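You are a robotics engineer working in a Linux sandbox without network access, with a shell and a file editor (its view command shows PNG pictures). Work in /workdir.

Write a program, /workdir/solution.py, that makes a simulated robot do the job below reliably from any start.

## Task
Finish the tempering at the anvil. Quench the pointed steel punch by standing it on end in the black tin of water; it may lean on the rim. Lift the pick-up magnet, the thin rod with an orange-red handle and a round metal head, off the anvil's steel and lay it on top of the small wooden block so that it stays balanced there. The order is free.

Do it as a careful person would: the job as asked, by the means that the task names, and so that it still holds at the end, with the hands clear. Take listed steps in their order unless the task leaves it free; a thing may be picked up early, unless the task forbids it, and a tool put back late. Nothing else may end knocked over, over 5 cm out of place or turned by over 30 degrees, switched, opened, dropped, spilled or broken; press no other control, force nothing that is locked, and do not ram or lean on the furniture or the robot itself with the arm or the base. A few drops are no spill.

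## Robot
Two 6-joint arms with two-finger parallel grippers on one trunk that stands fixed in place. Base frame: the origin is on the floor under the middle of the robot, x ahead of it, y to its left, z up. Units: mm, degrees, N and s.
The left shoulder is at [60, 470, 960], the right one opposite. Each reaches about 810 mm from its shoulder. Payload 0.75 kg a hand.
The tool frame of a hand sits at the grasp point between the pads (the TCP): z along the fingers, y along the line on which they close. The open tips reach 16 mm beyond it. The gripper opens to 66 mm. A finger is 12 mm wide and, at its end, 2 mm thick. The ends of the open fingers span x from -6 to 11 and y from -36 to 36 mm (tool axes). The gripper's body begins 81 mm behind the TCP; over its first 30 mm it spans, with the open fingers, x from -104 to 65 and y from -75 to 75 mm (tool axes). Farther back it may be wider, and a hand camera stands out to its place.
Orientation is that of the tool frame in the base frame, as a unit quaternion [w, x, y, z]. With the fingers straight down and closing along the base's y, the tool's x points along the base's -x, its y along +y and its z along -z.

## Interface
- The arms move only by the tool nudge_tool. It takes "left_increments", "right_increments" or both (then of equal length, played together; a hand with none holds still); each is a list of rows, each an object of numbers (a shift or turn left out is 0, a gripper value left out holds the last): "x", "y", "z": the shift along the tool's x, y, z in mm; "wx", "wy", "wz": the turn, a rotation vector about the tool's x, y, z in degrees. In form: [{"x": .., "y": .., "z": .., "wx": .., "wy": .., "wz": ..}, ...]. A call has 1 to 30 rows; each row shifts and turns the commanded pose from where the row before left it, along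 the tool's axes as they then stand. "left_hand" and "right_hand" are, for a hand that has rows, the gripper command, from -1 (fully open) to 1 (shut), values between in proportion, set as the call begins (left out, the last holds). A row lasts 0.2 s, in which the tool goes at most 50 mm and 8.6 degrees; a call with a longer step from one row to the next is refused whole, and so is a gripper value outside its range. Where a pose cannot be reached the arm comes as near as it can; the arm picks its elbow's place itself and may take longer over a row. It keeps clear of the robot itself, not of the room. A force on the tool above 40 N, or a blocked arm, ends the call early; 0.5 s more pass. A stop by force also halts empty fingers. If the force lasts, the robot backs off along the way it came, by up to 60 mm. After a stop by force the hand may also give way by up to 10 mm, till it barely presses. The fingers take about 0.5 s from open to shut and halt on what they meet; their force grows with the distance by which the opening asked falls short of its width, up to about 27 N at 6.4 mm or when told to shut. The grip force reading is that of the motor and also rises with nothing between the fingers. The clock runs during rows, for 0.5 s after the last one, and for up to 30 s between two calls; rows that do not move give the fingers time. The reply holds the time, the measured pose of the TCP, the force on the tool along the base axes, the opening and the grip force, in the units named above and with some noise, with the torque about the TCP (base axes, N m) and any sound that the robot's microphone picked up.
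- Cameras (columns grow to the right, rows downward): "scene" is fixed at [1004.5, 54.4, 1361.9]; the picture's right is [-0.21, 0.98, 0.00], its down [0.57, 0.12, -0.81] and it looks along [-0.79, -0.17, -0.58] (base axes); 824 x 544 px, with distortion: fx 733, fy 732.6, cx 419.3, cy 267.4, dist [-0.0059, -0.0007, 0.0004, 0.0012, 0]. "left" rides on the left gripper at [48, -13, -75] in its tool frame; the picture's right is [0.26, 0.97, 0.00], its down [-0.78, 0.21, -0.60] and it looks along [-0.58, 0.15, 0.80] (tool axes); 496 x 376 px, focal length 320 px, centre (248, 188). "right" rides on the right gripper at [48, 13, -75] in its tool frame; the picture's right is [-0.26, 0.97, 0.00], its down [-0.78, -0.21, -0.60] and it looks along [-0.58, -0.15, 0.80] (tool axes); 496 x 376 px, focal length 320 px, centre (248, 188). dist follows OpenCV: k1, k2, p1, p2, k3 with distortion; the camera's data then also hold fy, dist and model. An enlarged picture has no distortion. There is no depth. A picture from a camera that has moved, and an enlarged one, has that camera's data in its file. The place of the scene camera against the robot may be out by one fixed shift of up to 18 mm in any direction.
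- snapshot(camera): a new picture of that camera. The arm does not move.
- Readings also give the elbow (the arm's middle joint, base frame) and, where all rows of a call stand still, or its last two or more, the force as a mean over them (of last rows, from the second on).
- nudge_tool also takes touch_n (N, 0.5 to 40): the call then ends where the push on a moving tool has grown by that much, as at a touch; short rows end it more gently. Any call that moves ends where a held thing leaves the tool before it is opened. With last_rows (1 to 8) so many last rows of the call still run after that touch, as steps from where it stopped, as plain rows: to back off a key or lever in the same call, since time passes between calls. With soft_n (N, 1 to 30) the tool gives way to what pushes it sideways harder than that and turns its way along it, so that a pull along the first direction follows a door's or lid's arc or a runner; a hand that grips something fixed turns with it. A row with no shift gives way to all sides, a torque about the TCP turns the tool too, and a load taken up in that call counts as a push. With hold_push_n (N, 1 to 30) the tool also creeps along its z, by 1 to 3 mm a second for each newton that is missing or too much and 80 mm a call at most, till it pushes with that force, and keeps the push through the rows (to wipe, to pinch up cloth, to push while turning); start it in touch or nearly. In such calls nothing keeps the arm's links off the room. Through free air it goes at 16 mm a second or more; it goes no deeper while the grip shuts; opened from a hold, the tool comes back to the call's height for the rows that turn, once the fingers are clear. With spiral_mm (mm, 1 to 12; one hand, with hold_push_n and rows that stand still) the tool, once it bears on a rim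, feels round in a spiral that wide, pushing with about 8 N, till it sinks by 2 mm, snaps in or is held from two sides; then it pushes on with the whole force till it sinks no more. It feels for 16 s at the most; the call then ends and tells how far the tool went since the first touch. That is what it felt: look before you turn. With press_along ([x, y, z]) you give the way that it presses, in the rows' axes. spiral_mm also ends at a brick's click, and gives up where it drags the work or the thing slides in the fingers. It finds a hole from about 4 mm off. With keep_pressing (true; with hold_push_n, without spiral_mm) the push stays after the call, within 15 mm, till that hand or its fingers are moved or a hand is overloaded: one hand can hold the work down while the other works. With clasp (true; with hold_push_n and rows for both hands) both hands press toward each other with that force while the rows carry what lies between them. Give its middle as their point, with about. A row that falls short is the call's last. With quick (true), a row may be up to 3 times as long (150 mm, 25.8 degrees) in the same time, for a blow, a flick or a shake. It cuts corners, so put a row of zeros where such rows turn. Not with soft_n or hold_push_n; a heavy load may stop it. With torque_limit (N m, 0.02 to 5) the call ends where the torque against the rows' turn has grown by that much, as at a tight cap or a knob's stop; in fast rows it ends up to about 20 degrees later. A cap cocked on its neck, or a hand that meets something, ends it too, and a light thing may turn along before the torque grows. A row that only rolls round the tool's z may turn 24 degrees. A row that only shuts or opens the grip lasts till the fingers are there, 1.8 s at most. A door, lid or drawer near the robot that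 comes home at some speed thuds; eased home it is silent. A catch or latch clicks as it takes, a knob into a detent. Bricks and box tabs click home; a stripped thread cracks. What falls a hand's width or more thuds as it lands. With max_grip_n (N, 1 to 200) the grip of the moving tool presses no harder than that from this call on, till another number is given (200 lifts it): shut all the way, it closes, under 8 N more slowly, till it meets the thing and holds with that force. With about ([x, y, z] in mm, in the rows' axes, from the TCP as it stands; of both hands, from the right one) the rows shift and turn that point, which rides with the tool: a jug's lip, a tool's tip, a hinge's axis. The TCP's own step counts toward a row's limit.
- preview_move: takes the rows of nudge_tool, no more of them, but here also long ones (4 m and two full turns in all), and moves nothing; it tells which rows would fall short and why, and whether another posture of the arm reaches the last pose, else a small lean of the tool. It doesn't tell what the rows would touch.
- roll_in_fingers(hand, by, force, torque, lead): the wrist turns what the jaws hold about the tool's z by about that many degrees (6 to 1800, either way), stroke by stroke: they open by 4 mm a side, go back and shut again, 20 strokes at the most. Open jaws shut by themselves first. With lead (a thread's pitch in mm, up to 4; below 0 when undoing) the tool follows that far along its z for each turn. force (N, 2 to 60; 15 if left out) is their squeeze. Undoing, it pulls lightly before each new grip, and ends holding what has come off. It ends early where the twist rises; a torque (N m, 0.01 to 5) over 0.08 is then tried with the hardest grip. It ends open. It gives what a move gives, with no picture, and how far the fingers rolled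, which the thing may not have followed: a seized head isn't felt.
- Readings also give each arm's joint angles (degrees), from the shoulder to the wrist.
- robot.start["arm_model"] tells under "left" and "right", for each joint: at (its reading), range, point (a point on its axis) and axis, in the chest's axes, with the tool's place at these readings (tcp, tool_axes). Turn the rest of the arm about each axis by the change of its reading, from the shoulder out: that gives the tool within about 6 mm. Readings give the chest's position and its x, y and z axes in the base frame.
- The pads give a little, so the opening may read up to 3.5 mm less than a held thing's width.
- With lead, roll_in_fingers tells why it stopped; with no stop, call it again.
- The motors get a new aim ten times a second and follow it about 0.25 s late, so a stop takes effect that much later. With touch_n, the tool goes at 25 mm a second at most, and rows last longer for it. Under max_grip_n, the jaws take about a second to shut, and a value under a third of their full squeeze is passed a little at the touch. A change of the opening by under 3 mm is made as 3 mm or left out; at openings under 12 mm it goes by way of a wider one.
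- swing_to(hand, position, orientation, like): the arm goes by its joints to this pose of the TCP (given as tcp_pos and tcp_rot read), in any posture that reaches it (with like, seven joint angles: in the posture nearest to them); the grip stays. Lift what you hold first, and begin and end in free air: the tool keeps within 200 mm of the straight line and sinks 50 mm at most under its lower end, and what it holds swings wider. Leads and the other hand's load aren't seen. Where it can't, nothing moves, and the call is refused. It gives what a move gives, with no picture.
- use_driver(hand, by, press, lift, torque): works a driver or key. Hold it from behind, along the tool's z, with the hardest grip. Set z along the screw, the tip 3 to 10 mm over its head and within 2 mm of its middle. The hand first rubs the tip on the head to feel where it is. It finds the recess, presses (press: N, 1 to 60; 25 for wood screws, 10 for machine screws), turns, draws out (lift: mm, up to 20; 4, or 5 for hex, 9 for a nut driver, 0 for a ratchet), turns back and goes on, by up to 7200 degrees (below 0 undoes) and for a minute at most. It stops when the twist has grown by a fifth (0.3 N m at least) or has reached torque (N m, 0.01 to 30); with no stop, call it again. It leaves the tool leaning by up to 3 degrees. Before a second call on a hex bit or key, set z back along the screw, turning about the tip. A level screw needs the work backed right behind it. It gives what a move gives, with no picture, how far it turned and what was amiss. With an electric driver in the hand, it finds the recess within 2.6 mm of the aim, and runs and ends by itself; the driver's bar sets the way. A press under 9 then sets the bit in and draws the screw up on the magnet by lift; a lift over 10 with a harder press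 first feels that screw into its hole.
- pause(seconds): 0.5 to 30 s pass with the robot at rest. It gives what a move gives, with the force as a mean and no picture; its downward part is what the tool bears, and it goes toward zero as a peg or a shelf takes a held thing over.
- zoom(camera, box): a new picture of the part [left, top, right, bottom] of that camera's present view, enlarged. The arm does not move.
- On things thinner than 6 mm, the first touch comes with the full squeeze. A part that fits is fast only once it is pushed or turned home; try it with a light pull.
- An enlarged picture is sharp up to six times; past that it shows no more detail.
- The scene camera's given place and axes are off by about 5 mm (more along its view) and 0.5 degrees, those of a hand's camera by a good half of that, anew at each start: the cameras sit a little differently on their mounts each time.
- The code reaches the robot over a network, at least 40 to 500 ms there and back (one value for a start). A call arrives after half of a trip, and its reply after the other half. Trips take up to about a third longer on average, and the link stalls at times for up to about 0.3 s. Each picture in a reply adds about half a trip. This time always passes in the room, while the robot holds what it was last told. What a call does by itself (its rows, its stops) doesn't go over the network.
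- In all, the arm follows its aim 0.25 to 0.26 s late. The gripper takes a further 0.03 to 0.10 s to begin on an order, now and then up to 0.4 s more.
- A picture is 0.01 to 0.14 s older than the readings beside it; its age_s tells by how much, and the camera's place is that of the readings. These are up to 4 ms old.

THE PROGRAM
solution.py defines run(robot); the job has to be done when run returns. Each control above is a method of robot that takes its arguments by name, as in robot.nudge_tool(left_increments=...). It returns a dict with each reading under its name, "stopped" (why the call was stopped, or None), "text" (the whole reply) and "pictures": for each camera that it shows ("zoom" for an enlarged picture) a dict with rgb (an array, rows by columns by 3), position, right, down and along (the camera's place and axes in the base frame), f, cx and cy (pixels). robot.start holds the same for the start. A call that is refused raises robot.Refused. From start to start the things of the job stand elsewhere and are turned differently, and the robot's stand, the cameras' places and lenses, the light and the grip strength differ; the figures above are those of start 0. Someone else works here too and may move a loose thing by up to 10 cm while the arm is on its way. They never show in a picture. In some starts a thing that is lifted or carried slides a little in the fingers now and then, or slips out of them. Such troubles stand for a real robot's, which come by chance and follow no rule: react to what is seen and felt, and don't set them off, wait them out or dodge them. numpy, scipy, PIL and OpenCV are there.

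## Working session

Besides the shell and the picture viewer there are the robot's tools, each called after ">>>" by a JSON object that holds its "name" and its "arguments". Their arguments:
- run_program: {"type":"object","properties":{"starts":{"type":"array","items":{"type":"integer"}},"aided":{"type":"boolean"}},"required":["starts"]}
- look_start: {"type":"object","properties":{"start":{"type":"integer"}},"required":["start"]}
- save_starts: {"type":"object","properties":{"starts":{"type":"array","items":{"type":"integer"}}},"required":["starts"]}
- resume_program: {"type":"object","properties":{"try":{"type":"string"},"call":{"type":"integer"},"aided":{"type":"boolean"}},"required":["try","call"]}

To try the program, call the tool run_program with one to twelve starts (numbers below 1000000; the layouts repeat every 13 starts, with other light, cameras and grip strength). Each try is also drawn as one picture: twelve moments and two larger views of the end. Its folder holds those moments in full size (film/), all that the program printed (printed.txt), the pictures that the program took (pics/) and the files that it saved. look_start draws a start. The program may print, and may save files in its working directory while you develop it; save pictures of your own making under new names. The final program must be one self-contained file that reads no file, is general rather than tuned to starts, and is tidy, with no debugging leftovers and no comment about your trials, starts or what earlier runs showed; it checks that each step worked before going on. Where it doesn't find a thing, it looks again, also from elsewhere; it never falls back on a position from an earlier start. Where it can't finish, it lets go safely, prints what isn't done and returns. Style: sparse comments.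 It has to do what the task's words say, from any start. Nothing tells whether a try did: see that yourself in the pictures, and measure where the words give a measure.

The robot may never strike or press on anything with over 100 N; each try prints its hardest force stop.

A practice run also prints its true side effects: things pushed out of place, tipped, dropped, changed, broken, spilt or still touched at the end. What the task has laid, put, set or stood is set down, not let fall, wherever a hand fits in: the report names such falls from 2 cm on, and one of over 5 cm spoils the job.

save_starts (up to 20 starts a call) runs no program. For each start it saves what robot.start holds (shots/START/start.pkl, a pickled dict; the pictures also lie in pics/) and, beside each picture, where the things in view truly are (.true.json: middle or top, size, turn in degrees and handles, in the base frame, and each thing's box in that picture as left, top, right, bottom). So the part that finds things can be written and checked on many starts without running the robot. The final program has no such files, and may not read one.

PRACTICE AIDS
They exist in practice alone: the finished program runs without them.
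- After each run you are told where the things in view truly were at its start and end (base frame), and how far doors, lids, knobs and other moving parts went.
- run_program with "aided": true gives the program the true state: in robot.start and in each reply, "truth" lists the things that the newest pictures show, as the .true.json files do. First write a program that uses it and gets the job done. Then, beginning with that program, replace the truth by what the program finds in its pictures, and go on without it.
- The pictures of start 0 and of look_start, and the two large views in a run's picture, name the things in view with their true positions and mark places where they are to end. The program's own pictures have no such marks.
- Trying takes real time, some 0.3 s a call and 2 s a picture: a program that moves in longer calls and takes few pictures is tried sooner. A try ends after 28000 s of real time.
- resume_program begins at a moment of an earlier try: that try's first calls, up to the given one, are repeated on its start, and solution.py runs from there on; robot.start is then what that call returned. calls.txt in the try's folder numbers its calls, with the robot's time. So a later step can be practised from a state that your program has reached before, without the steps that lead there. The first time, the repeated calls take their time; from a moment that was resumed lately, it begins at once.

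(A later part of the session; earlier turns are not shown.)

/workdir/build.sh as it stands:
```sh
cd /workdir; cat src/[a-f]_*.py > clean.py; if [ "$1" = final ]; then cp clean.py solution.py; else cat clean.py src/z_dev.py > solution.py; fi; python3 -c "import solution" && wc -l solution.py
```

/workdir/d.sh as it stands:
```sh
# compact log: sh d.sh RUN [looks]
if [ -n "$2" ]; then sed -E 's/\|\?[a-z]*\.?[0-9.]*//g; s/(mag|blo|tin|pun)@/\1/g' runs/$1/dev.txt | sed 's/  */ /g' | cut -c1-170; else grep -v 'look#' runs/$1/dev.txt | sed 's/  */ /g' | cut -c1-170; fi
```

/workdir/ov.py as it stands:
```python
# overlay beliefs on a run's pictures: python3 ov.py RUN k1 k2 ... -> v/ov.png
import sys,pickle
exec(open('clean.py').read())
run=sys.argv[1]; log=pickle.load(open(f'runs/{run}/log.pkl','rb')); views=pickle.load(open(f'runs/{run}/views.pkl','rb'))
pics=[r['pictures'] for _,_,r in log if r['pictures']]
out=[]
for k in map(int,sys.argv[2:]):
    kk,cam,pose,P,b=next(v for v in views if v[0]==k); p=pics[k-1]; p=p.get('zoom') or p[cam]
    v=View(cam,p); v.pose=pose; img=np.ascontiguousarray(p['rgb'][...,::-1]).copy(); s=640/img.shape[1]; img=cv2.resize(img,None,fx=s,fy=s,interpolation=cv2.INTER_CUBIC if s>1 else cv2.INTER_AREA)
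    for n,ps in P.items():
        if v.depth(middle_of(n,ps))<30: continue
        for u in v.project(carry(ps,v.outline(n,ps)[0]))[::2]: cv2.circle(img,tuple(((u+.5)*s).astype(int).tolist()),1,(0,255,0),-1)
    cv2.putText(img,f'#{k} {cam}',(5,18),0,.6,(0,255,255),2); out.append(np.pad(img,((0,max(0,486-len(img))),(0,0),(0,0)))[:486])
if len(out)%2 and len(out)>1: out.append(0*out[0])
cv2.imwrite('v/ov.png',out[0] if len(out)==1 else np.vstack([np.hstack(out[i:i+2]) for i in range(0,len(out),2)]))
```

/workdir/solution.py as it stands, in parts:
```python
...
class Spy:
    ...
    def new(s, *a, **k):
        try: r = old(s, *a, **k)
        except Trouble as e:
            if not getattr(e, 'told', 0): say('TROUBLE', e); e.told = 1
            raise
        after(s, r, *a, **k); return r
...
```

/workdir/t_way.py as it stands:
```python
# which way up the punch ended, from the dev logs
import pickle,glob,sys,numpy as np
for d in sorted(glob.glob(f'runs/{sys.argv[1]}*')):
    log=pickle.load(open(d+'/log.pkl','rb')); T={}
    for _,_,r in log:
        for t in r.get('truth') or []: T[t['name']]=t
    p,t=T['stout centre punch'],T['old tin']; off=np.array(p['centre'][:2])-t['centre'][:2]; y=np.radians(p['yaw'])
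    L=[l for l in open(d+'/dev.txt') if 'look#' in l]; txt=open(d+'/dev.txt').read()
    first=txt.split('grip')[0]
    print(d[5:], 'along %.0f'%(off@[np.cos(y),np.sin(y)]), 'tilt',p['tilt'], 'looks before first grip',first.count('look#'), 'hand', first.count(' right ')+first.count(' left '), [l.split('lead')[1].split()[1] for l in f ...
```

```bash
cd /workdir; python3 t_way.py 031; sed 's/  */ /g' runs/031_start2045/dev.txt | head -24 | cut -c1-210; sh d.sh 031_start2006 looks | grep -B6 -A4 TROUBLE
```

```text
031_start160 along -20 tilt 78 looks before first grip 6 hand 1 ['0.00', '0.00', '0.00', '0.00', '0.00', '0.26']
031_start2004 along -22 tilt 78 looks before first grip 4 hand 0 ['0.00', '0.07', '0.19', '0.28']
031_start2006 along -21 tilt 78 looks before first grip 4 hand 0 ['0.00', '0.12', '0.36', '0.62']
031_start2009 along -23 tilt 80 looks before first grip 4 hand 0 ['0.00', '0.27', '0.57', '0.86']
031_start2011 along -20 tilt 75 looks before first grip 4 hand 0 ['0.00', '0.34', '0.65', '0.94']
031_start2014 along -20 tilt 77 looks before first grip 4 hand 0 ['0.00', '0.19', '0.43', '0.72']
031_start2019 along -20 tilt 76 looks before first grip 4 hand 0 ['0.00', '0.29', '0.57', '0.84']
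031_start2022 along -22 tilt 78 looks before first grip 4 hand 0 ['0.00', '0.28', '0.49', '0.75']
031_start2032 along -21 tilt 78 looks before first grip 4 hand 0 ['0.00', '0.24', '0.44', '0.67']
031_start2045 along 1 tilt 53 looks before first grip 4 hand 0 ['0.00', '0.29', '0.63', '1.02']
031_start2058 along -19 tilt 77 looks before first grip 4 hand 0 ['0.00', '0.24', '0.46', '0.74']
031_start865089 along -17 tilt 70 looks before first grip 9 hand 3 ['0.00', '0.00', '0.00', '0.00', '0.00', '0.00', '0.10', '0.10', '0.50']
 0 look#1 scene ||?ablo.71|?ablo.30|?ablo.31|?ablo.27|?amag.74|?amag.67|?amag.48|?amag.34|?atin.56|?atin.18|?atin.17|?atin.20|?apun.66|?apun.61|?apun.45|?apun.49|?amag.74|?amag.67|?apun.66|?apun.62 => blo@a[0,2
 10 look#2 scene blo.75 mag.72 tin.61 pun.68||?ablo.75|?amag.72|?amag.64|?amag.37|?amag.36|?atin.62|?atin.19|?apun.68|?apun.63|?apun.45|?apun.44|?amag.72|?amag.64|?apun.68|?apun.64 => blo@a[2,-1,0] mag@a[3,-3,0
 10 look#3 scene blo.74 mag.71 pun.69||?amag.71|?amag.59|?amag.43|?amag.43|?amag.71|?amag.59|?apun.69|?apun.56 => blo@a[2,-2,0] mag@a[4,-4,0] tin@a[4,-1,0] pun@a[3,-1,0] lead 0.47 0.63
 10 look#4 scene blo.76 mag.70 tin.59 pun.69||?apun.69|?apun.65|?apun.46|?apun.43|?amag.70|?amag.63|?apun.69|?apun.54 => blo@a[2,-3,0] mag@a[3,-5,0] tin@a[4,-2,0] pun@a[2,-2,0] lead 0.60 1.02
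 10 grip magnet right s=49 a=18 r=-10 flip=True lee 5
 27 look#5 right blo.67 mag.94 pun.69||?amag.60|?amag.51|?amag.53|?amag.95|?amag.61|?apun.68|?apun.69 => blo@a[-4,-2,0] mag@a[-2,-4,0] tin@a[-2,-1,0] pun@a[-4,-1,0] lead 0.65 1.02
 27 look#6 scene blo.68 mag.55||?amag.58|?amag.41 => blo@a[-4,-2,0] mag@a[-3,-5,0] tin@a[-1,-2,0] pun@a[-4,-2,0] lead 0.99 1.02
 34 sink 32 False at [-1. 0.3 32.2] rot 0.1 Fmax 30
 34 look#7 right blo.45 mag.94 pun.70||?amag.53|?amag.45|?amag.25|?amag.95|?amag.55|?apun.72|?apun.65 => blo@a[-4,-2,0] mag@a[-3,-4,0] tin@a[-2,-1,0] pun@a[-4,-1,0] lead 1.06 1.02
 34 look#8 scene blo.69 mag.47 pun.53||?amag.25|?amag.18|?amag.51|?amag.40|?a|?apun.41 => blo@a[-4,-2,0] mag@a[-3,-5,0] tin@a[-2,-2,0] pun@a[-4,-1,0] lead 1.39 1.02
 38 sink 20 False at [-2.4 0.3 18.4] rot 0.3 Fmax 10
 44 sink -1.0 True at [ 2.6 2.5 -0.4] rot 1.1 Fmax 27
 47 shut 14.2
 50 look#9 right pun.87||?apun.87|?apun.88 => blo@a[-4,-2,0] mag@r[-5,-5,1] tin@a[-2,-2,0] pun@a[-4,-1,0] lead 1.39 1.02
 50 look#10 scene pun.52|mag.61|?apun.52|?apun.45 => blo@a[-6,-3,0] mag@r[-5,-4,-1] tin@a[-3,-2,0] pun@a[-5,-1,0] lead 1.39 1.02
 50 place magnet block [ 526. -171. 788.] h=50 lean 90
 58 look#11 right blo.80| => blo@a[-4,-5,0] mag@r[-8,-5,-1] tin@a[-2,-4,0] pun@a[-4,-3,0] lead 1.39 1.02
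 58 look#12 scene blo.72 pun.70|mag.62|?ablo.72|?ablo.20|mag.61|mag.43|mag.38|mag.27|?apun.70|?apun.64 => blo@a[-5,-3,0] mag@r[-8,-4,-2] tin@a[-3,-2,0] pun@a[-4,-2,0] lead 1.39 1.32
 63 sink 18 False at [ 0.8 -0.2 15.6] rot 0.5 Fmax 21
 70 sink -8 True at [ 2.4 1.4 -3.4] rot 0.9 Fmax 16
 71 look#13 right blo.88| => blo@a[-5,-3,0] mag@r[-9,-5,-2] tin@a[-3,-2,0] pun@a[-4,-2,0] lead 1.39 1.32
 71 look#14 scene blo.73 pun.71|mag.59|?ablo.42|mag.58|mag.43|mag.38||?apun.71|?apun.56 => blo@a[-5,-3,0] mag@r[-7,-4,-2] tin@a[-3,-2,0] pun@a[-4,-2,0] lead 1.39 1.69
 79 look#15 right blo.81 mag.90 pun.79||?bmag.50|?bmag.50|?bmag.31|?apun.81|?apun.72 => blo@a[-7,-2,0] mag@b[-9,-5,0] tin@a[-6,-1,0] pun@a[-7,0,0] lead 1.39 1.69
 79 look#16 scene blo.72 mag.68 pun.70||?bmag.70|?bmag.29|?apun.71|?apun.56 => blo@a[-7,-2,0] mag@b[-9,-4,0] tin@a[-6,-1,0] pun@a[-7,-1,0] lead 1.39 2.05
 9 grip magnet right s=49 a=18 r=-15 flip=True lee 7
 24 look#5 right blo.90 mag.91 pun.60| => bloa[-6,2,0] maga[-4,-1,0] tina[-3,2,0] puna[-5,3,0] lead 0.99 0.62
 24 look#6 scene blo.84 mag.80 pun.77| => bloa[-6,1,0] maga[-4,-1,0] tina[-3,1,0] puna[-5,2,0] lead 1.18 0.62
 33 sink 32 False at [-2.2 1.6 33.8] rot 0.2 Fmax 28
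 33 look#7 right blo.73 mag.95 pun.69| => bloa[-7,1,0] maga[-5,-1,0] tina[-4,1,0] puna[-6,2,0] lead 1.26 0.62
 33 look#8 scene blo.81 mag.71| => bloa[-7,1,0] maga[-5,-1,0] tina[-4,1,0] puna[-6,2,0] lead 1.51 0.62
 33 TROUBLE the magnet has moved
 38 grip magnet right s=55 a=12 r=-10 flip=False lee 3
 47 look#9 right mag.67 tin.66 pun.65| => bloa[-6,1,0] maga[-4,-2,0] tina[-4,1,1] puna[-6,2,0] lead 1.74 0.62
 47 look#10 scene blo.86 mag.75 pun.79| => bloa[-6,1,0] maga[-4,-2,0] tina[-4,1,1] puna[-6,2,0] lead 2.01 0.62
 54 sink 32 False at [-0.2 0.5 32.8] rot 0.2 Fmax 20
```

```bash
cd /workdir; sed 's/  */ /g' runs/031_start2045/dev.txt | tail -26 | sed -E 's/(blo|mag)@[a-z]\[[^]]*\] ?//g' | cut -c1-210; sh d.sh 031_start865089 looks | head -12; python3 ov.py 031_start865089 6 7 9 5
```

```text
 202 look#34 left |pun.89|pun.59|pun.89|pun.32|pun.53 => tin@a[-4,-4,1] pun@l[-7,-3,-1] lead 1.39 2.70
 202 look#35 scene tin.58|pun.72|?atin.56 => tin@a[-4,-4,2] pun@l[-6,-2,0] lead 1.39 2.70
 202 place punch tin [497. 139. 786.] h=60 lean 10
 214 look#36 left blo.56 mag.46|pun.76|pun.56|pun.60|pun.41|pun.47 => tin@a[-5,-3,2] pun@l[-9,-4,1] lead 1.39 2.70
 214 look#37 scene tin.57|pun.77|?atin.56|?atin.15|pun.74|pun.21|pun.26|pun.41 => tin@a[-5,-4,2] pun@l[-7,-2,1] lead 1.39 2.70
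 222 sink 18 False at [-0.5 -1.4 20.1] rot 0.4 Fmax 16
 228 sink -8 True at [-0.3 -3.2 -2.1] rot 1.0 Fmax 14
 230 look#38 left tin.46|pun.68|pun.46|pun.64|pun.46|pun.47 => tin@a[-7,-3,2] pun@l[-7,-4,0] lead 1.39 2.70
 230 look#39 scene tin.60||?atin.14 => tin@a[-7,-4,2] pun@l[-8,-4,0] lead 1.39 2.70
 240 look#40 left blo.50| => tin@a[-9,1,2] pun@t[-18,-13,11] lead 1.39 2.70
 240 look#41 scene tin.36 pun.31|||?atin.54|?atin.14|?tpun.71|?tpun.76|?tpun.62|?tpun.78 => tin@a[-7,-3,0] pun@t[-22,-1,1] lead 1.39 0.00
 247 look#42 scene tin.57 pun.76||?tpun.76|?tpun.75|?tpun.64|?apun.46 => tin@a[-7,-3,0] pun@t[-22,-1,1] lead 1.39 0.00
 256 look#43 right tin.59 pun.23|tin.59||?tpun.77|?tpun.84|?apun.51|?apun.49 => tin@a[-7,-3,0] pun@t[-16,-4,4] lead 1.39 0.00
 269 look#44 left tin.64 pun.58||?tpun.63|?tpun.65|?tpun.38|?tpun.37 => tin@a[-8,-3,0] pun@t[-8,0,-3] lead 1.39 -0.00
 275 look#45 scene tin.57 pun.68||?tpun.75|?tpun.73|?tpun.76|?tpun.78 => tin@a[-7,-3,0] pun@t[-20,-1,1] lead 1.39 0.00
 281 look#46 right tin.61 pun.30|tin.62||?t|?t|?tpun.58|?tpun.45 => tin@a[-7,-3,0] pun@t[-16,0,-1] lead 1.39 0.00
 290 look#47 left tin.69 pun.15|tin.69||?tpun.67|?tpun.62|?tpun.47|?apun.42 => tin@a[-7,-3,0] pun@t[-17,2,2] lead 1.39 0.00
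 295 look#48 scene tin.58 pun.27|tin.58||?tpun.75|?tpun.75|?tpun.78|?tpun.80 => tin@a[-6,-3,0] pun@t[-20,-1,1] lead 1.39 0.00
 295 TROUBLE the punch can't be made out
 295 look#49 scene tin.58 pun.81||?tpun.74|?tpun.76|?tpun.77|?apun.48 => tin@a[-6,-3,1] pun@t[-21,-1,1] lead 1.39 0.00
 306 look#50 right tin.59 pun.22|tin.58||?tpun.75|?apun.52|?tpun.87|?apun.50 => tin@a[-6,-3,1] pun@t[-15,-4,4] lead 1.39 0.00
 317 look#51 left tin.64 pun.57||?tpun.60|?tpun.62|?tpun.41|?tpun.43 => tin@a[-7,-3,0] pun@t[-12,-6,6] lead 1.39 0.00
 323 look#52 scene blo.72 mag.75 tin.65 pun.76||?ablo.25|?bmag.74|?bmag.58|?bmag.45|?bmag.25|?atin.65|?atin.24|?tpun.76|?tpun.68|?tpun.76|?tpun.80 => tin@a[-6,-3,0] pun@t[-12,-5,7] lead 1.39 0.00
 323 look#53 scene blo.73 mag.74||?bmag.73|?bmag.57|?bmag.45|?bmag.23 => tin@a[-6,-3,0] pun@t[-12,-5,7] lead 1.39 0.00
 323 look#54 scene tin.59 pun.76||?tpun.73|?tpun.76|?tpun.78|?tpun.72 => tin@a[-6,-3,1] pun@t[-13,-5,7] lead 1.39 0.00
 323 calls 151 cpu 96
 0 look#1 scene | => bloa[-3,-5,0] maga[-1,-17,0] tina[-4,-3,0] puna[-3,-6,0] lead 0.16 0.00
 10 look#2 scene blo.89 mag.58 tin.65 pun.57| => bloa[-1,-8,0] maga[-2,-10,0] tina[-4,-4,0] puna[-2,-8,0] lead 0.42 0.00
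 10 look#3 scene blo.92 mag.71 tin.61 pun.61| => bloa[0,-9,0] maga[-1,-10,0] tina[-3,-4,1] puna[-2,-9,0] lead 0.70 0.00
 10 look#4 scene blo.90 mag.71 tin.63 pun.60| => bloa[0,-10,0] maga[0,-11,0] tina[-2,-4,1] puna[-1,-9,0] lead 0.98 0.00
 10 look#5 scene blo.89 mag.71 tin.63 pun.61| => bloa[0,-10,0] maga[0,-11,0] tina[-3,-5,1] puna[-1,-9,0] lead 1.28 0.00
 30 look#6 right blo.92 mag.69 pun.64| => bloa[-6,-6,0] maga[-6,-7,0] tina[-8,-1,0] puna[-7,-5,0] lead 1.41 0.00
 42 look#7 left mag.43 tin.34 pun.35|mag.71| => bloa[-3,-12,0] maga[-3,-13,0] tina[-9,-7,0] puna[-6,-9,0] lead 1.68 0.10
 48 look#8 scene blo.87 mag.71 tin.63 pun.60| => bloa[-5,-11,0] maga[-6,-12,-1] tina[-8,-5,0] puna[-7,-9,0] lead 1.99 0.10
 57 look#9 right blo.53 mag.68 tin.59 pun.59| => bloa[-5,-7,-1] maga[-5,-8,-1] tina[-7,-3,0] puna[-6,-6,0] lead 2.22 0.50
 57 grip magnet right s=49 a=18 r=-10 flip=True lee 7
 71 look#10 right blo.80 mag.95 pun.65| => bloa[-7,-6,0] maga[-7,-8,-1] tina[-8,-3,0] puna[-8,-5,0] lead 2.28 0.50
 71 look#11 scene blo.74 mag.72 tin.62 pun.57| => bloa[-7,-6,0] maga[-7,-8,-1] tina[-7,-3,-1] puna[-8,-5,0] lead 2.58 0.50
```

View /workdir/v/ov.png

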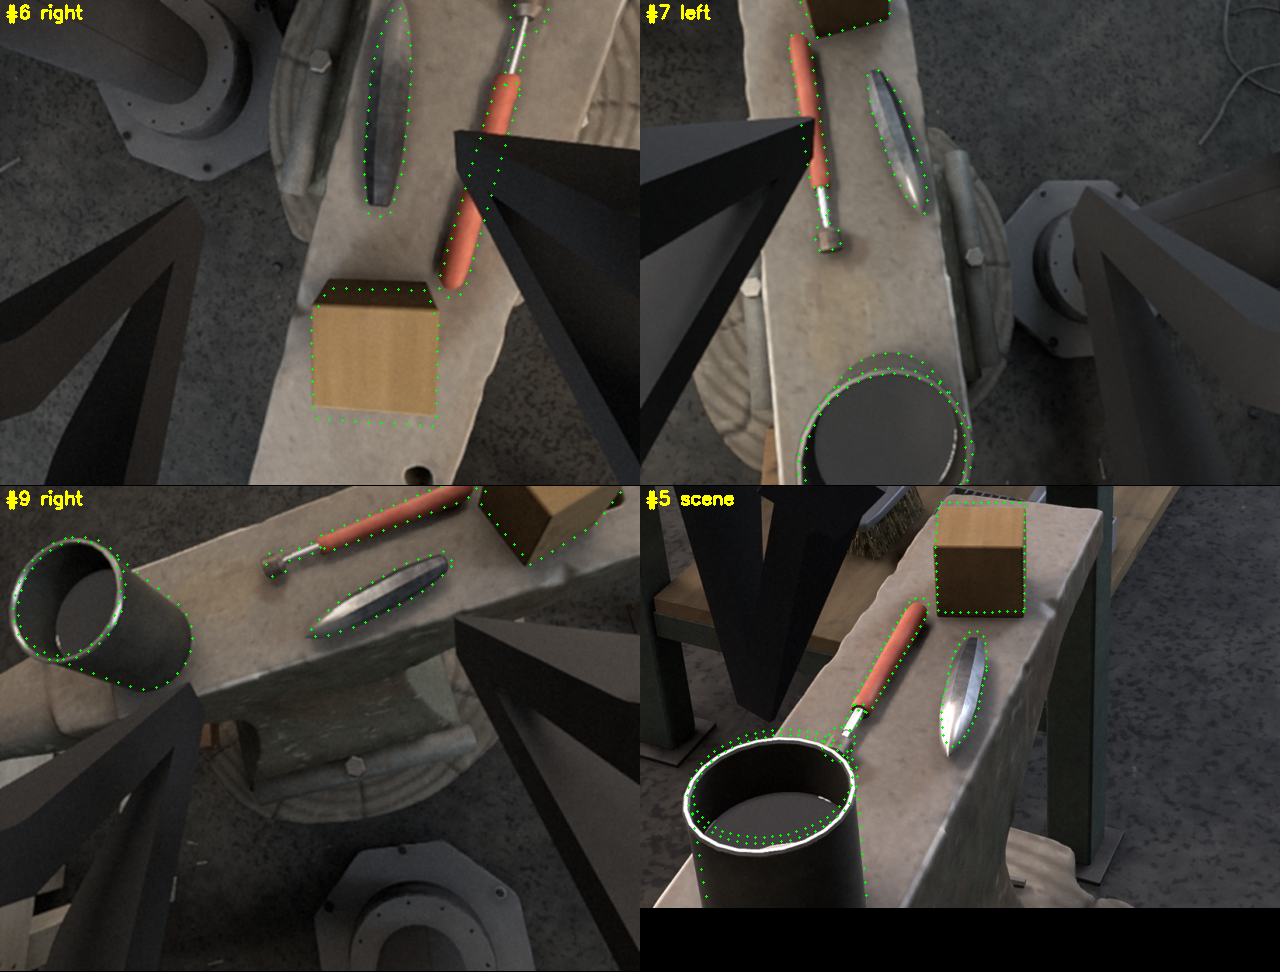

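```bash
cd /workdir; sh build.sh final; awk 'length>120' solution.py | wc -l; grep -cE "truth|open\(|pickle|DEV" solution.py; md5sum solution.py; cp solution.py final_v2.py; rm -rf src_bak7; cp -r src src_bak7
```

```text
1504 solution.py
0
0
e1a63a9ca41b6de7143042db78e179b4  solution.py
```

>>> {"name": "run_program", "arguments": {"starts": [41301,152738,263551,374624,485697,596770,607847,718920,829993,941066,52147,163220], "aided": false}}

```text
start 41301: the program ran to its end; ended at 291 s after 119 calls; force stops 0; side effects: none; picture: runs/032_start41301/film.png
truly, at the start (base frame, mm): stout centre punch middle [445.0, -20.0, 731.0], turned 90.0 degrees; old tin middle [478.0, 128.0, 764.0], turned -156.0 degrees; pick-up magnet middle [498.0, -11.0, 728.0], turned 6.0 degrees; timber block middle [514.0, -268.0, 750.0], turned 133.0 degrees; magnet handle middle [505.0, -67.0, 728.0], slid to 85.0 (shut 0.0, open 85.0)
truly, at the end (base frame, mm): stout centre punch middle [468.0, 112.0, 779.0], turned 47.0 degrees; old tin middle [478.0, 127.0, 764.0], turned -156.0 degrees; pick-up magnet middle [513.0, -244.0, 788.0], turned 9.0 degrees; timber block middle [514.0, -268.0, 750.0], turned 133.0 degrees; gas forge plug middle [512.0, -505.0, 930.0], turned 90.0 degrees; magnet handle middle [522.0, -301.0, 788.0], slid to 85.0 (shut 0.0, open 85.0)
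truly, parts that move: magnet handle slides from 0 (shut) to 85 (open) mm: 85 at the start, 85 to 85 on the way, 85 at the end; magnet inner tube slides from 0 (shut) to 74 (open) mm: 74 at the start, 74 to 74 on the way, 74 at the end
The magnet is in its place.
The punch is in its place.

start 152738: the program ran to its end; ended at 254 s after 120 calls; force stops 0; side effects: none; picture: runs/032_start152738/film.png
truly, at the start (base frame, mm): stout centre punch middle [445.0, -20.0, 731.0], turned 90.0 degrees; old tin middle [441.0, 118.0, 764.0], turned -84.0 degrees; pick-up magnet middle [498.0, -11.0, 728.0], turned 6.0 degrees; timber block middle [505.0, -264.0, 750.0], turned 171.0 degrees; magnet handle middle [505.0, -67.0, 728.0], slid to 85.0 (shut 0.0, open 85.0)
truly, at the end (base frame, mm): stout centre punch middle [425.0, 98.0, 781.0], turned 35.0 degrees; old tin middle [440.0, 114.0, 764.0], turned -82.0 degrees; pick-up magnet middle [504.0, -239.0, 788.0], turned 10.0 degrees; timber block middle [505.0, -264.0, 750.0], turned 171.0 degrees; gas forge plug middle [512.0, -505.0, 930.0], turned 90.0 degrees; magnet handle middle [514.0, -296.0, 788.0], slid to 85.0 (shut 0.0, open 85.0); gas forge cord middle [615.0, -531.0, 820.0]
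truly, parts that move: magnet handle slides from 0 (shut) to 85 (open) mm: 85 at the start, 85 to 85 on the way, 85 at the end; magnet inner tube slides from 0 (shut) to 74 (open) mm: 74 at the start, 74 to 74 on the way, 74 at the end
The magnet is in its place.
The punch is in its place.

start 263551: the program ran to its end; ended at 248 s after 125 calls; force stops 0; side effects: none; picture: runs/032_start263551/film.png
truly, at the start (base frame, mm): stout centre punch middle [432.0, -26.0, 731.0], turned -81.0 degrees; old tin middle [461.0, 133.0, 764.0], turned -47.0 degrees; pick-up magnet middle [498.0, -11.0, 728.0], turned 6.0 degrees; timber block middle [494.0, -261.0, 750.0], turned -31.0 degrees; magnet handle middle [505.0, -67.0, 728.0], slid to 85.0 (shut 0.0, open 85.0)
truly, at the end (base frame, mm): stout centre punch middle [448.0, 109.0, 780.0], turned 28.0 degrees; old tin middle [460.0, 126.0, 764.0], turned -46.0 degrees; pick-up magnet middle [498.0, -237.0, 788.0], turned -1.0 degrees; timber block middle [494.0, -261.0, 750.0], turned -31.0 degrees; magnet handle middle [497.0, -295.0, 788.0], slid to 85.0 (shut 0.0, open 85.0)
truly, parts that move: magnet handle slides from 0 (shut) to 85 (open) mm: 85 at the start, 85 to 85 on the way, 85 at the end; magnet inner tube slides from 0 (shut) to 74 (open) mm: 74 at the start, 74 to 74 on the way, 74 at the end
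The magnet is in its place.
The punch is in its place.

start 374624: the program ran to its end; ended at 300 s after 122 calls; force stops 0; side effects: none; picture: runs/032_start374624/film.png
truly, at the start (base frame, mm): stout centre punch middle [495.0, -70.0, 731.0], turned 90.0 degrees; old tin middle [539.0, 94.0, 764.0], turned -160.0 degrees; pick-up magnet middle [548.0, -61.0, 728.0], turned 6.0 degrees; timber block middle [506.0, -184.0, 750.0], turned 63.0 degrees; magnet handle middle [555.0, -117.0, 728.0], slid to 85.0 (shut 0.0, open 85.0); gas forge plug middle [562.0, -555.0, 930.0], turned 90.0 degrees
truly, at the end (base frame, mm): stout centre punch middle [553.0, 76.0, 780.0], turned 113.0 degrees; old tin middle [541.0, 94.0, 764.0], turned -160.0 degrees; pick-up magnet middle [485.0, -185.0, 788.0], turned 90.0 degrees; timber block middle [506.0, -184.0, 750.0], turned 63.0 degrees; gas forge plug middle [562.0, -555.0, 930.0], turned 90.0 degrees; magnet handle middle [542.0, -185.0, 788.0], slid to 85.0 (shut 0.0, open 85.0)
truly, parts that move: magnet handle slides from 0 (shut) to 85 (open) mm: 85 at the start, 85 to 85 on the way, 85 at the end; magnet inner tube slides from 0 (shut) to 74 (open) mm: 74 at the start, 74 to 74 on the way, 74 at the end
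the magnet has moved
The magnet is in its place.
The punch is in its place.

start 485697: the program ran to its end; ended at 255 s after 130 calls; force stops 0; side effects: none; picture: runs/032_start485697/film.png
truly, at the start (base frame, mm): stout centre punch middle [492.0, -43.0, 731.0], turned 106.0 degrees; old tin middle [507.0, 152.0, 764.0], turned -170.0 degrees; pick-up magnet middle [548.0, -11.0, 728.0], turned 6.0 degrees; timber block middle [532.0, -168.0, 750.0], turned 110.0 degrees; magnet handle middle [555.0, -67.0, 728.0], slid to 85.0 (shut 0.0, open 85.0)
truly, at the end (base frame, mm): stout centre punch middle [499.0, 130.0, 780.0], turned 39.0 degrees; old tin middle [508.0, 150.0, 764.0], turned -171.0 degrees; pick-up magnet middle [549.0, -151.0, 788.0], turned -40.0 degrees; timber block middle [532.0, -168.0, 750.0], turned 110.0 degrees; gas forge plug middle [562.0, -505.0, 930.0], turned 90.0 degrees; magnet handle middle [512.0, -195.0, 788.0], slid to 85.0 (shut 0.0, open 85.0); gas forge cord middle [665.0, -531.0, 820.0]; magnet inner tube middle [530.0, -173.0, 788.0], slid to 74.0 (shut 0.0, open 74.0)
truly, parts that move: magnet handle slides from 0 (shut) to 85 (open) mm: 85 at the start, 85 to 85 on the way, 85 at the end; magnet inner tube slides from 0 (shut) to 74 (open) mm: 74 at the start, 74 to 74 on the way, 74 at the end
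the magnet has moved
The magnet is in its place.
The punch is in its place.

start 596770: the program ran to its end; ended at 301 s after 125 calls; force stops 0; side effects: none; picture: runs/032_start596770/film.png
truly, at the start (base frame, mm): stout centre punch middle [445.0, 30.0, 731.0], turned 90.0 degrees; old tin middle [478.0, 177.0, 764.0], turned -66.0 degrees; pick-up magnet middle [498.0, 39.0, 728.0], turned 6.0 degrees; timber block middle [482.0, -110.0, 750.0], turned -131.0 degrees; magnet handle middle [505.0, -17.0, 728.0], slid to 85.0 (shut 0.0, open 85.0)
truly, at the end (base frame, mm): stout centre punch middle [459.0, 160.0, 781.0], turned 23.0 degrees; old tin middle [477.0, 173.0, 764.0], turned -67.0 degrees; pick-up magnet middle [498.0, -89.0, 788.0], turned -31.0 degrees; timber block middle [482.0, -110.0, 750.0], turned -131.0 degrees; gas forge cord middle [615.0, -481.0, 820.0]; magnet handle middle [469.0, -138.0, 788.0], slid to 85.0 (shut 0.0, open 85.0)
truly, parts that move: magnet handle slides from 0 (shut) to 85 (open) mm: 85 at the start, 85 to 85 on the way, 85 at the end; magnet inner tube slides from 0 (shut) to 74 (open) mm: 74 at the start, 74 to 74 on the way, 74 at the end
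The magnet is in its place.
The punch is in its place.

start 607847: the program ran to its end; ended at 283 s after 122 calls; force stops 0; side effects: none; picture: runs/032_start607847/film.png
truly, at the start (base frame, mm): stout centre punch middle [445.0, 30.0, 731.0], turned 90.0 degrees; old tin middle [475.0, 160.0, 764.0], turned -69.0 degrees; pick-up magnet middle [498.0, 39.0, 728.0], turned 6.0 degrees; timber block middle [485.0, -120.0, 750.0], turned 90.0 degrees; magnet handle middle [505.0, -17.0, 728.0], slid to 85.0 (shut 0.0, open 85.0); gas forge plug middle [512.0, -455.0, 930.0], turned 90.0 degrees
truly, at the end (base frame, mm): stout centre punch middle [459.0, 139.0, 780.0], turned 15.0 degrees; old tin middle [474.0, 154.0, 764.0], turned -68.0 degrees; pick-up magnet middle [502.0, -99.0, 788.0], turned -40.0 degrees; timber block middle [485.0, -120.0, 750.0], turned 90.0 degrees; gas forge cord middle [615.0, -481.0, 820.0]; magnet handle middle [465.0, -143.0, 788.0], slid to 85.0 (shut 0.0, open 85.0)
truly, parts that move: magnet handle slides from 0 (shut) to 85 (open) mm: 85 at the start, 85 to 85 on the way, 85 at the end; magnet inner tube slides from 0 (shut) to 74 (open) mm: 74 at the start, 74 to 74 on the way, 74 at the end
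The magnet is in its place.
The punch is in its place.

start 718920: the program ran to its end; ended at 321 s after 170 calls; force stops 0; side effects: none; picture: runs/032_start718920/film.png
truly, at the start (base frame, mm): stout centre punch middle [495.0, 69.0, 731.0], turned 101.0 degrees; old tin middle [500.0, 205.0, 764.0], turned 169.0 degrees; pick-up magnet middle [548.0, 40.0, 728.0], turned 6.0 degrees; timber block middle [513.0, -110.0, 750.0], turned 146.0 degrees; magnet handle middle [555.0, -17.0, 728.0], slid to 85.0 (shut 0.0, open 85.0); magnet inner tube middle [552.0, 11.0, 728.0], slid to 74.0 (shut 0.0, open 74.0); gas forge plug middle [562.0, -455.0, 930.0], turned 90.0 degrees
truly, at the end (base frame, mm): stout centre punch middle [503.0, 199.0, 769.0], turned 33.0 degrees; old tin middle [500.0, 201.0, 764.0], turned 173.0 degrees; pick-up magnet middle [494.0, -105.0, 788.0], turned 80.0 degrees; timber block middle [513.0, -110.0, 750.0], turned 146.0 degrees; gas forge plug middle [562.0, -455.0, 930.0], turned 90.0 degrees; gas forge cord middle [665.0, -480.0, 820.0]
truly, parts that move: magnet handle slides from 0 (shut) to 85 (open) mm: 85 at the start, 85 to 85 on the way, 85 at the end; magnet inner tube slides from 0 (shut) to 74 (open) mm: 74 at the start, 74 to 74 on the way, 74 at the end
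The magnet is in its place.
The punch is in its place.

start 829993: the program ran to its end; ended at 247 s after 119 calls; force stops 0; side effects: none; picture: runs/032_start829993/film.png
truly, at the start (base frame, mm): stout centre punch middle [445.0, 30.0, 731.0], turned 90.0 degrees; old tin middle [452.0, 165.0, 764.0], turned 67.0 degrees; pick-up magnet middle [498.0, 39.0, 728.0], turned 6.0 degrees; timber block middle [462.0, -82.0, 750.0], turned -73.0 degrees; magnet handle middle [505.0, -17.0, 728.0], slid to 85.0 (shut 0.0, open 85.0)
truly, at the end (base frame, mm): stout centre punch middle [435.0, 151.0, 780.0], turned 29.0 degrees; old tin middle [450.0, 162.0, 764.0], turned 66.0 degrees; pick-up magnet middle [444.0, -80.0, 788.0], turned 80.0 degrees; timber block middle [464.0, -81.0, 750.0], turned -74.0 degrees; gas forge cord middle [615.0, -481.0, 820.0]
truly, parts that move: magnet handle slides from 0 (shut) to 85 (open) mm: 85 at the start, 85 to 85 on the way, 85 at the end; magnet inner tube slides from 0 (shut) to 74 (open) mm: 74 at the start, 74 to 74 on the way, 74 at the end
The magnet is in its place.
The punch is in its place.

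start 941066: the program ran to its end; ended at 252 s after 119 calls; force stops 0; side effects: none; picture: runs/032_start941066/film.png
truly, at the start (base frame, mm): stout centre punch middle [499.0, -49.0, 731.0], turned -94.0 degrees; old tin middle [534.0, 133.0, 764.0], turned -129.0 degrees; pick-up magnet middle [548.0, -11.0, 728.0], turned 6.0 degrees; timber block middle [528.0, -246.0, 750.0], turned 173.0 degrees
truly, at the end (base frame, mm): stout centre punch middle [531.0, 112.0, 780.0], turned 83.0 degrees; old tin middle [534.0, 132.0, 764.0], turned -128.0 degrees; pick-up magnet middle [546.0, -228.0, 788.0], turned -40.0 degrees; timber block middle [528.0, -246.0, 750.0], turned 173.0 degrees; gas forge plug middle [562.0, -505.0, 930.0], turned 90.0 degrees; magnet handle middle [510.0, -272.0, 788.0], slid to 85.0 (shut 0.0, open 85.0); magnet inner tube middle [528.0, -250.0, 788.0], slid to 74.0 (shut 0.0, open 74.0); gas forge cord middle [665.0, -531.0, 820.0]
truly, parts that move: magnet handle slides from 0 (shut) to 85 (open) mm: 85 at the start, 85 to 85 on the way, 85 at the end; magnet inner tube slides from 0 (shut) to 74 (open) mm: 74 at the start, 74 to 74 on the way, 74 at the end
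The magnet is in its place.
The punch is in its place.

start 52147: the program ran to its end; ended at 258 s after 121 calls; force stops 0; side effects: none; picture: runs/032_start52147/film.png
truly, at the start (base frame, mm): stout centre punch middle [492.0, -43.0, 731.0], turned 106.0 degrees; old tin middle [507.0, 152.0, 764.0], turned -170.0 degrees; pick-up magnet middle [548.0, -10.0, 728.0], turned 6.0 degrees; timber block middle [532.0, -168.0, 750.0], turned 110.0 degrees; magnet handle middle [555.0, -67.0, 728.0], slid to 85.0 (shut 0.0, open 85.0)
truly, at the end (base frame, mm): stout centre punch middle [493.0, 129.0, 781.0], turned 35.0 degrees; old tin middle [507.0, 146.0, 764.0], turned -169.0 degrees; pick-up magnet middle [549.0, -149.0, 788.0], turned -41.0 degrees; timber block middle [532.0, -168.0, 750.0], turned 110.0 degrees; gas forge plug middle [562.0, -505.0, 930.0], turned 90.0 degrees; magnet handle middle [512.0, -192.0, 788.0], slid to 85.0 (shut 0.0, open 85.0); magnet inner tube middle [530.0, -170.0, 788.0], slid to 74.0 (shut 0.0, open 74.0)
truly, parts that move: magnet handle slides from 0 (shut) to 85 (open) mm: 85 at the start, 85 to 85 on the way, 85 at the end; magnet inner tube slides from 0 (shut) to 74 (open) mm: 74 at the start, 74 to 74 on the way, 74 at the end
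The magnet is in its place.
The punch is in its place.

start 163220: the program ran to its end; ended at 272 s after 123 calls; force stops 0; side effects: none; picture: runs/032_start163220/film.png
truly, at the start (base frame, mm): stout centre punch middle [445.0, 30.0, 731.0], turned 90.0 degrees; old tin middle [478.0, 177.0, 764.0], turned -66.0 degrees; pick-up magnet middle [498.0, 39.0, 728.0], turned 6.0 degrees; timber block middle [482.0, -110.0, 750.0], turned -131.0 degrees; magnet handle middle [505.0, -17.0, 728.0], slid to 85.0 (shut 0.0, open 85.0)
truly, at the end (base frame, mm): stout centre punch middle [460.0, 164.0, 780.0], turned 32.0 degrees; old tin middle [476.0, 176.0, 764.0], turned -66.0 degrees; pick-up magnet middle [497.0, -90.0, 788.0], turned -31.0 degrees; timber block middle [482.0, -110.0, 750.0], turned -131.0 degrees; gas forge cord middle [615.0, -481.0, 820.0]; magnet handle middle [468.0, -139.0, 788.0], slid to 85.0 (shut 0.0, open 85.0)
truly, parts that move: magnet handle slides from 0 (shut) to 85 (open) mm: 85 at the start, 85 to 85 on the way, 85 at the end; magnet inner tube slides from 0 (shut) to 74 (open) mm: 74 at the start, 74 to 74 on the way, 74 at the end
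The magnet is in its place.
The punch is in its place.
```

```bash
cd /workdir; md5sum solution.py final_v2.py runs/032_start41301/solution.py; python3 - <<'E'
import glob
from PIL import Image, ImageDraw
runs=sorted(glob.glob('runs/032_start*'))
print(sorted(int(d.split('start')[-1])%13 for d in runs))
S=Image.new('RGB',(250*6,230*4))
for i,d in enumerate(runs):
    zs=sorted(glob.glob(d+'/pics/*zoom*.png'))
    for j,z in enumerate(zs[-2:]):
        im=Image.open(z).convert('RGB'); w,h=im.size
        im=im.crop((w//2-200,h//2-184,w//2+200,h//2+184)).resize((250,230))
        ImageDraw.Draw(im).text((4,4),d.split('start')[-1],fill='yellow')
        k=2*i+j; S.paste(im,(250*(k%6),230*(k//6)))
S.save('v/ends032.png')
E
```

```text
e1a63a9ca41b6de7143042db78e179b4  solution.py
e1a63a9ca41b6de7143042db78e179b4  final_v2.py
e1a63a9ca41b6de7143042db78e179b4  runs/032_start41301/solution.py
[0, 1, 2, 3, 4, 4, 5, 5, 6, 7, 8, 9]
```

View /workdir/v/ends032.png

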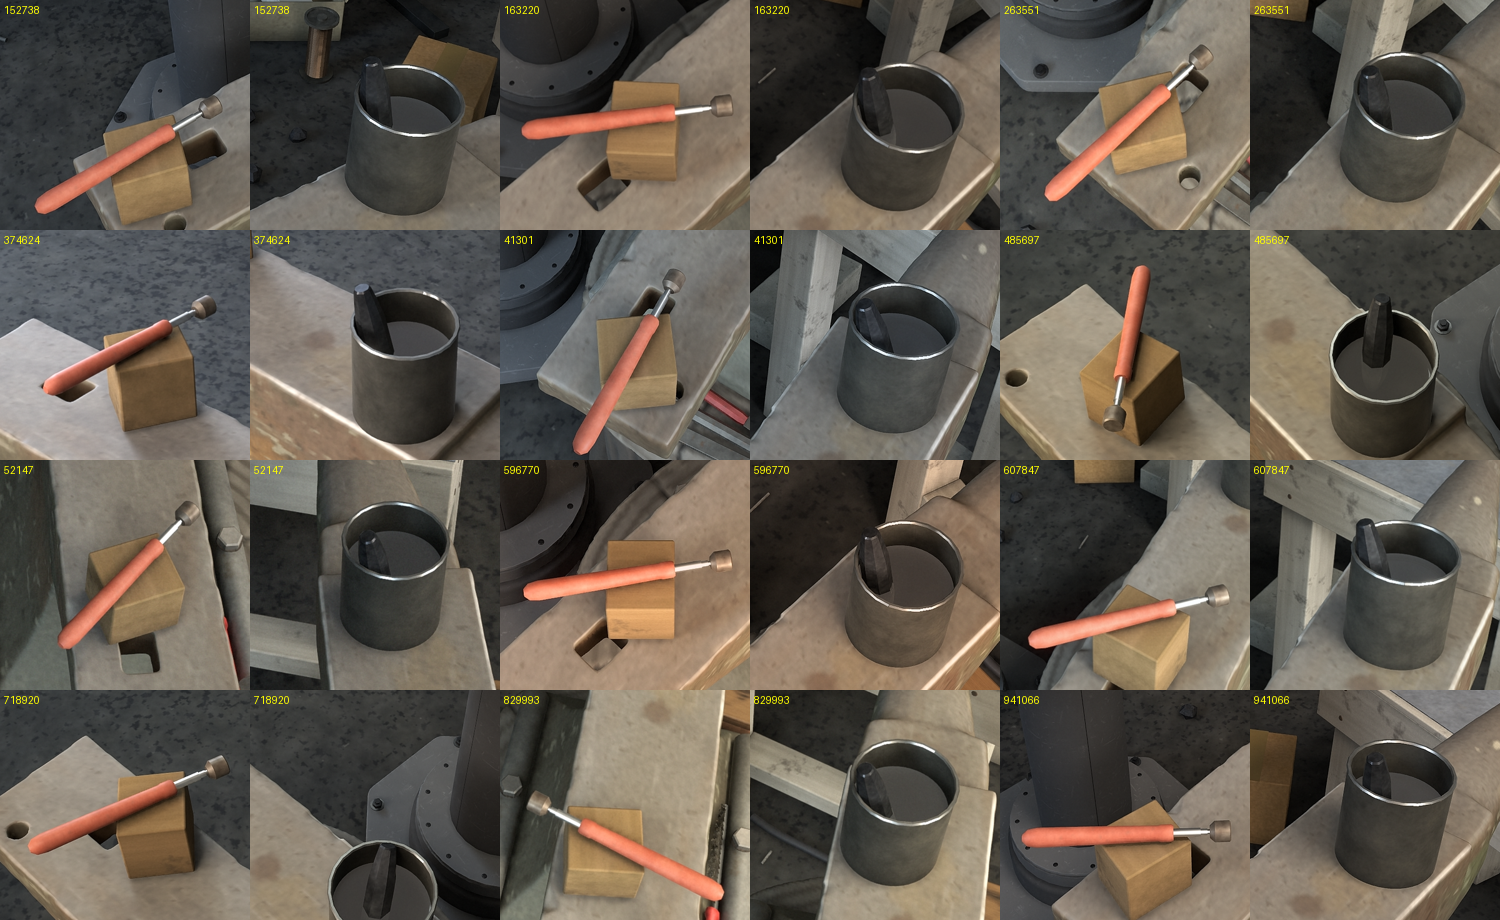

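>>> {"name": "run_program", "arguments": {"starts": [400007,500004,300000], "aided": false}}

```text
start 400007: the program ran to its end; ended at 280 s after 134 calls; force stops 0; side effects: none; picture: runs/033_start400007/film.png
truly, at the start (base frame, mm): stout centre punch middle [445.0, 30.0, 731.0], turned 90.0 degrees; old tin middle [482.0, 184.0, 764.0], turned 134.0 degrees; pick-up magnet middle [498.0, 39.0, 728.0], turned 6.0 degrees; timber block middle [534.0, -172.0, 750.0], turned -13.0 degrees; magnet handle middle [505.0, -17.0, 728.0], slid to 85.0 (shut 0.0, open 85.0)
truly, at the end (base frame, mm): stout centre punch middle [462.0, 173.0, 781.0], turned 17.0 degrees; old tin middle [482.0, 183.0, 764.0], turned 134.0 degrees; pick-up magnet middle [543.0, -150.0, 788.0], turned -10.0 degrees; timber block middle [534.0, -172.0, 750.0], turned -13.0 degrees; gas forge cord middle [615.0, -481.0, 820.0]; magnet handle middle [533.0, -206.0, 788.0], slid to 85.0 (shut 0.0, open 85.0)
truly, parts that move: magnet handle slides from 0 (shut) to 85 (open) mm: 85 at the start, 85 to 85 on the way, 85 at the end; magnet inner tube slides from 0 (shut) to 74 (open) mm: 74 at the start, 74 to 74 on the way, 74 at the end
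the punch has moved
the punch has moved
The magnet is in its place.
The punch is in its place.

start 500004: the program ran to its end; ended at 297 s after 126 calls; force stops 0; side effects: none; picture: runs/033_start500004/film.png
truly, at the start (base frame, mm): stout centre punch middle [445.0, -70.0, 731.0], turned 90.0 degrees; old tin middle [495.0, 59.0, 764.0], turned -98.0 degrees; pick-up magnet middle [498.0, -61.0, 728.0], turned 6.0 degrees; timber block middle [492.0, -300.0, 750.0], turned 50.0 degrees; magnet handle middle [505.0, -117.0, 728.0], slid to 85.0 (shut 0.0, open 85.0); magnet inner tube middle [502.0, -89.0, 728.0], slid to 74.0 (shut 0.0, open 74.0)
truly, at the end (base frame, mm): stout centre punch middle [507.0, 40.0, 779.0], turned 121.0 degrees; old tin middle [498.0, 56.0, 764.0], turned -100.0 degrees; pick-up magnet middle [505.0, -276.0, 788.0], turned -20.0 degrees; timber block middle [495.0, -299.0, 750.0], turned 50.0 degrees; magnet handle middle [486.0, -330.0, 788.0], slid to 85.0 (shut 0.0, open 85.0); gas forge cord middle [615.0, -581.0, 820.0]
truly, parts that move: magnet handle slides from 0 (shut) to 85 (open) mm: 85 at the start, 85 to 85 on the way, 85 at the end; magnet inner tube slides from 0 (shut) to 74 (open) mm: 74 at the start, 74 to 74 on the way, 74 at the end
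The magnet is in its place.
The punch is in its place.

start 300000: the program ran to its end; ended at 282 s after 119 calls; force stops 0; side effects: none; picture: runs/033_start300000/film.png
truly, at the start (base frame, mm): stout centre punch middle [445.0, 30.0, 731.0], turned 90.0 degrees; old tin middle [450.0, 176.0, 764.0], turned 35.0 degrees; pick-up magnet middle [498.0, 39.0, 728.0], turned 6.0 degrees; timber block middle [533.0, -125.0, 750.0], turned 164.0 degrees; magnet handle middle [505.0, -17.0, 728.0], slid to 85.0 (shut 0.0, open 85.0)
truly, at the end (base frame, mm): stout centre punch middle [428.0, 168.0, 780.0], turned 29.0 degrees; old tin middle [448.0, 174.0, 764.0], turned 33.0 degrees; pick-up magnet middle [547.0, -102.0, 788.0], turned -31.0 degrees; timber block middle [533.0, -125.0, 750.0], turned 164.0 degrees; gas forge cord middle [615.0, -481.0, 820.0]; magnet handle middle [518.0, -151.0, 788.0], slid to 85.0 (shut 0.0, open 85.0)
truly, parts that move: magnet handle slides from 0 (shut) to 85 (open) mm: 85 at the start, 85 to 85 on the way, 85 at the end; magnet inner tube slides from 0 (shut) to 74 (open) mm: 74 at the start, 74 to 74 on the way, 74 at the end
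The magnet is in its place.
The punch is in its place.
```

```bash
cd /workdir; md5sum solution.py runs/033_start300000/solution.py; python3 - <<'E'
import glob
from PIL import Image, ImageDraw
S=Image.new('RGB',(250*6,230))
for i,d in enumerate(sorted(glob.glob('runs/033_start*'))):
    for j,z in enumerate(sorted(glob.glob(d+'/pics/*zoom*.png'))[-2:]):
        im=Image.open(z).convert('RGB'); w,h=im.size
        im=im.crop((w//2-200,h//2-184,w//2+200,h//2+184)).resize((250,230))
        ImageDraw.Draw(im).text((4,4),d.split('start')[-1],fill='yellow')
        S.paste(im,(250*(2*i+j),0))
S.save('v/ends033.png')
E
```

```text
e1a63a9ca41b6de7143042db78e179b4  solution.py
e1a63a9ca41b6de7143042db78e179b4  runs/033_start300000/solution.py
```

View /workdir/v/ends033.png

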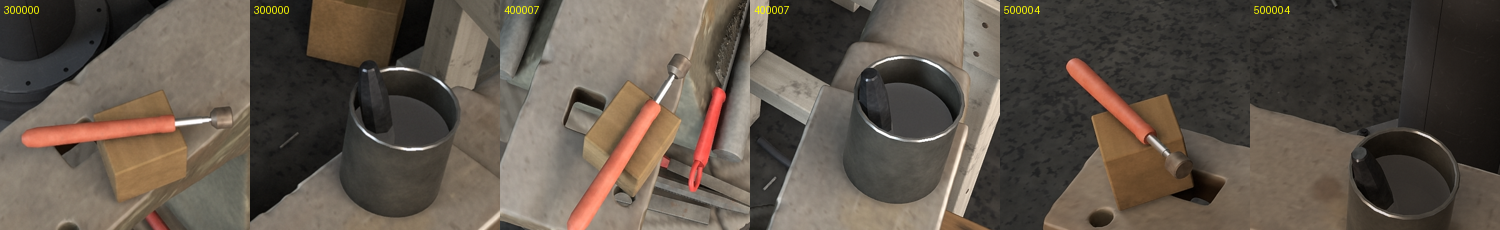

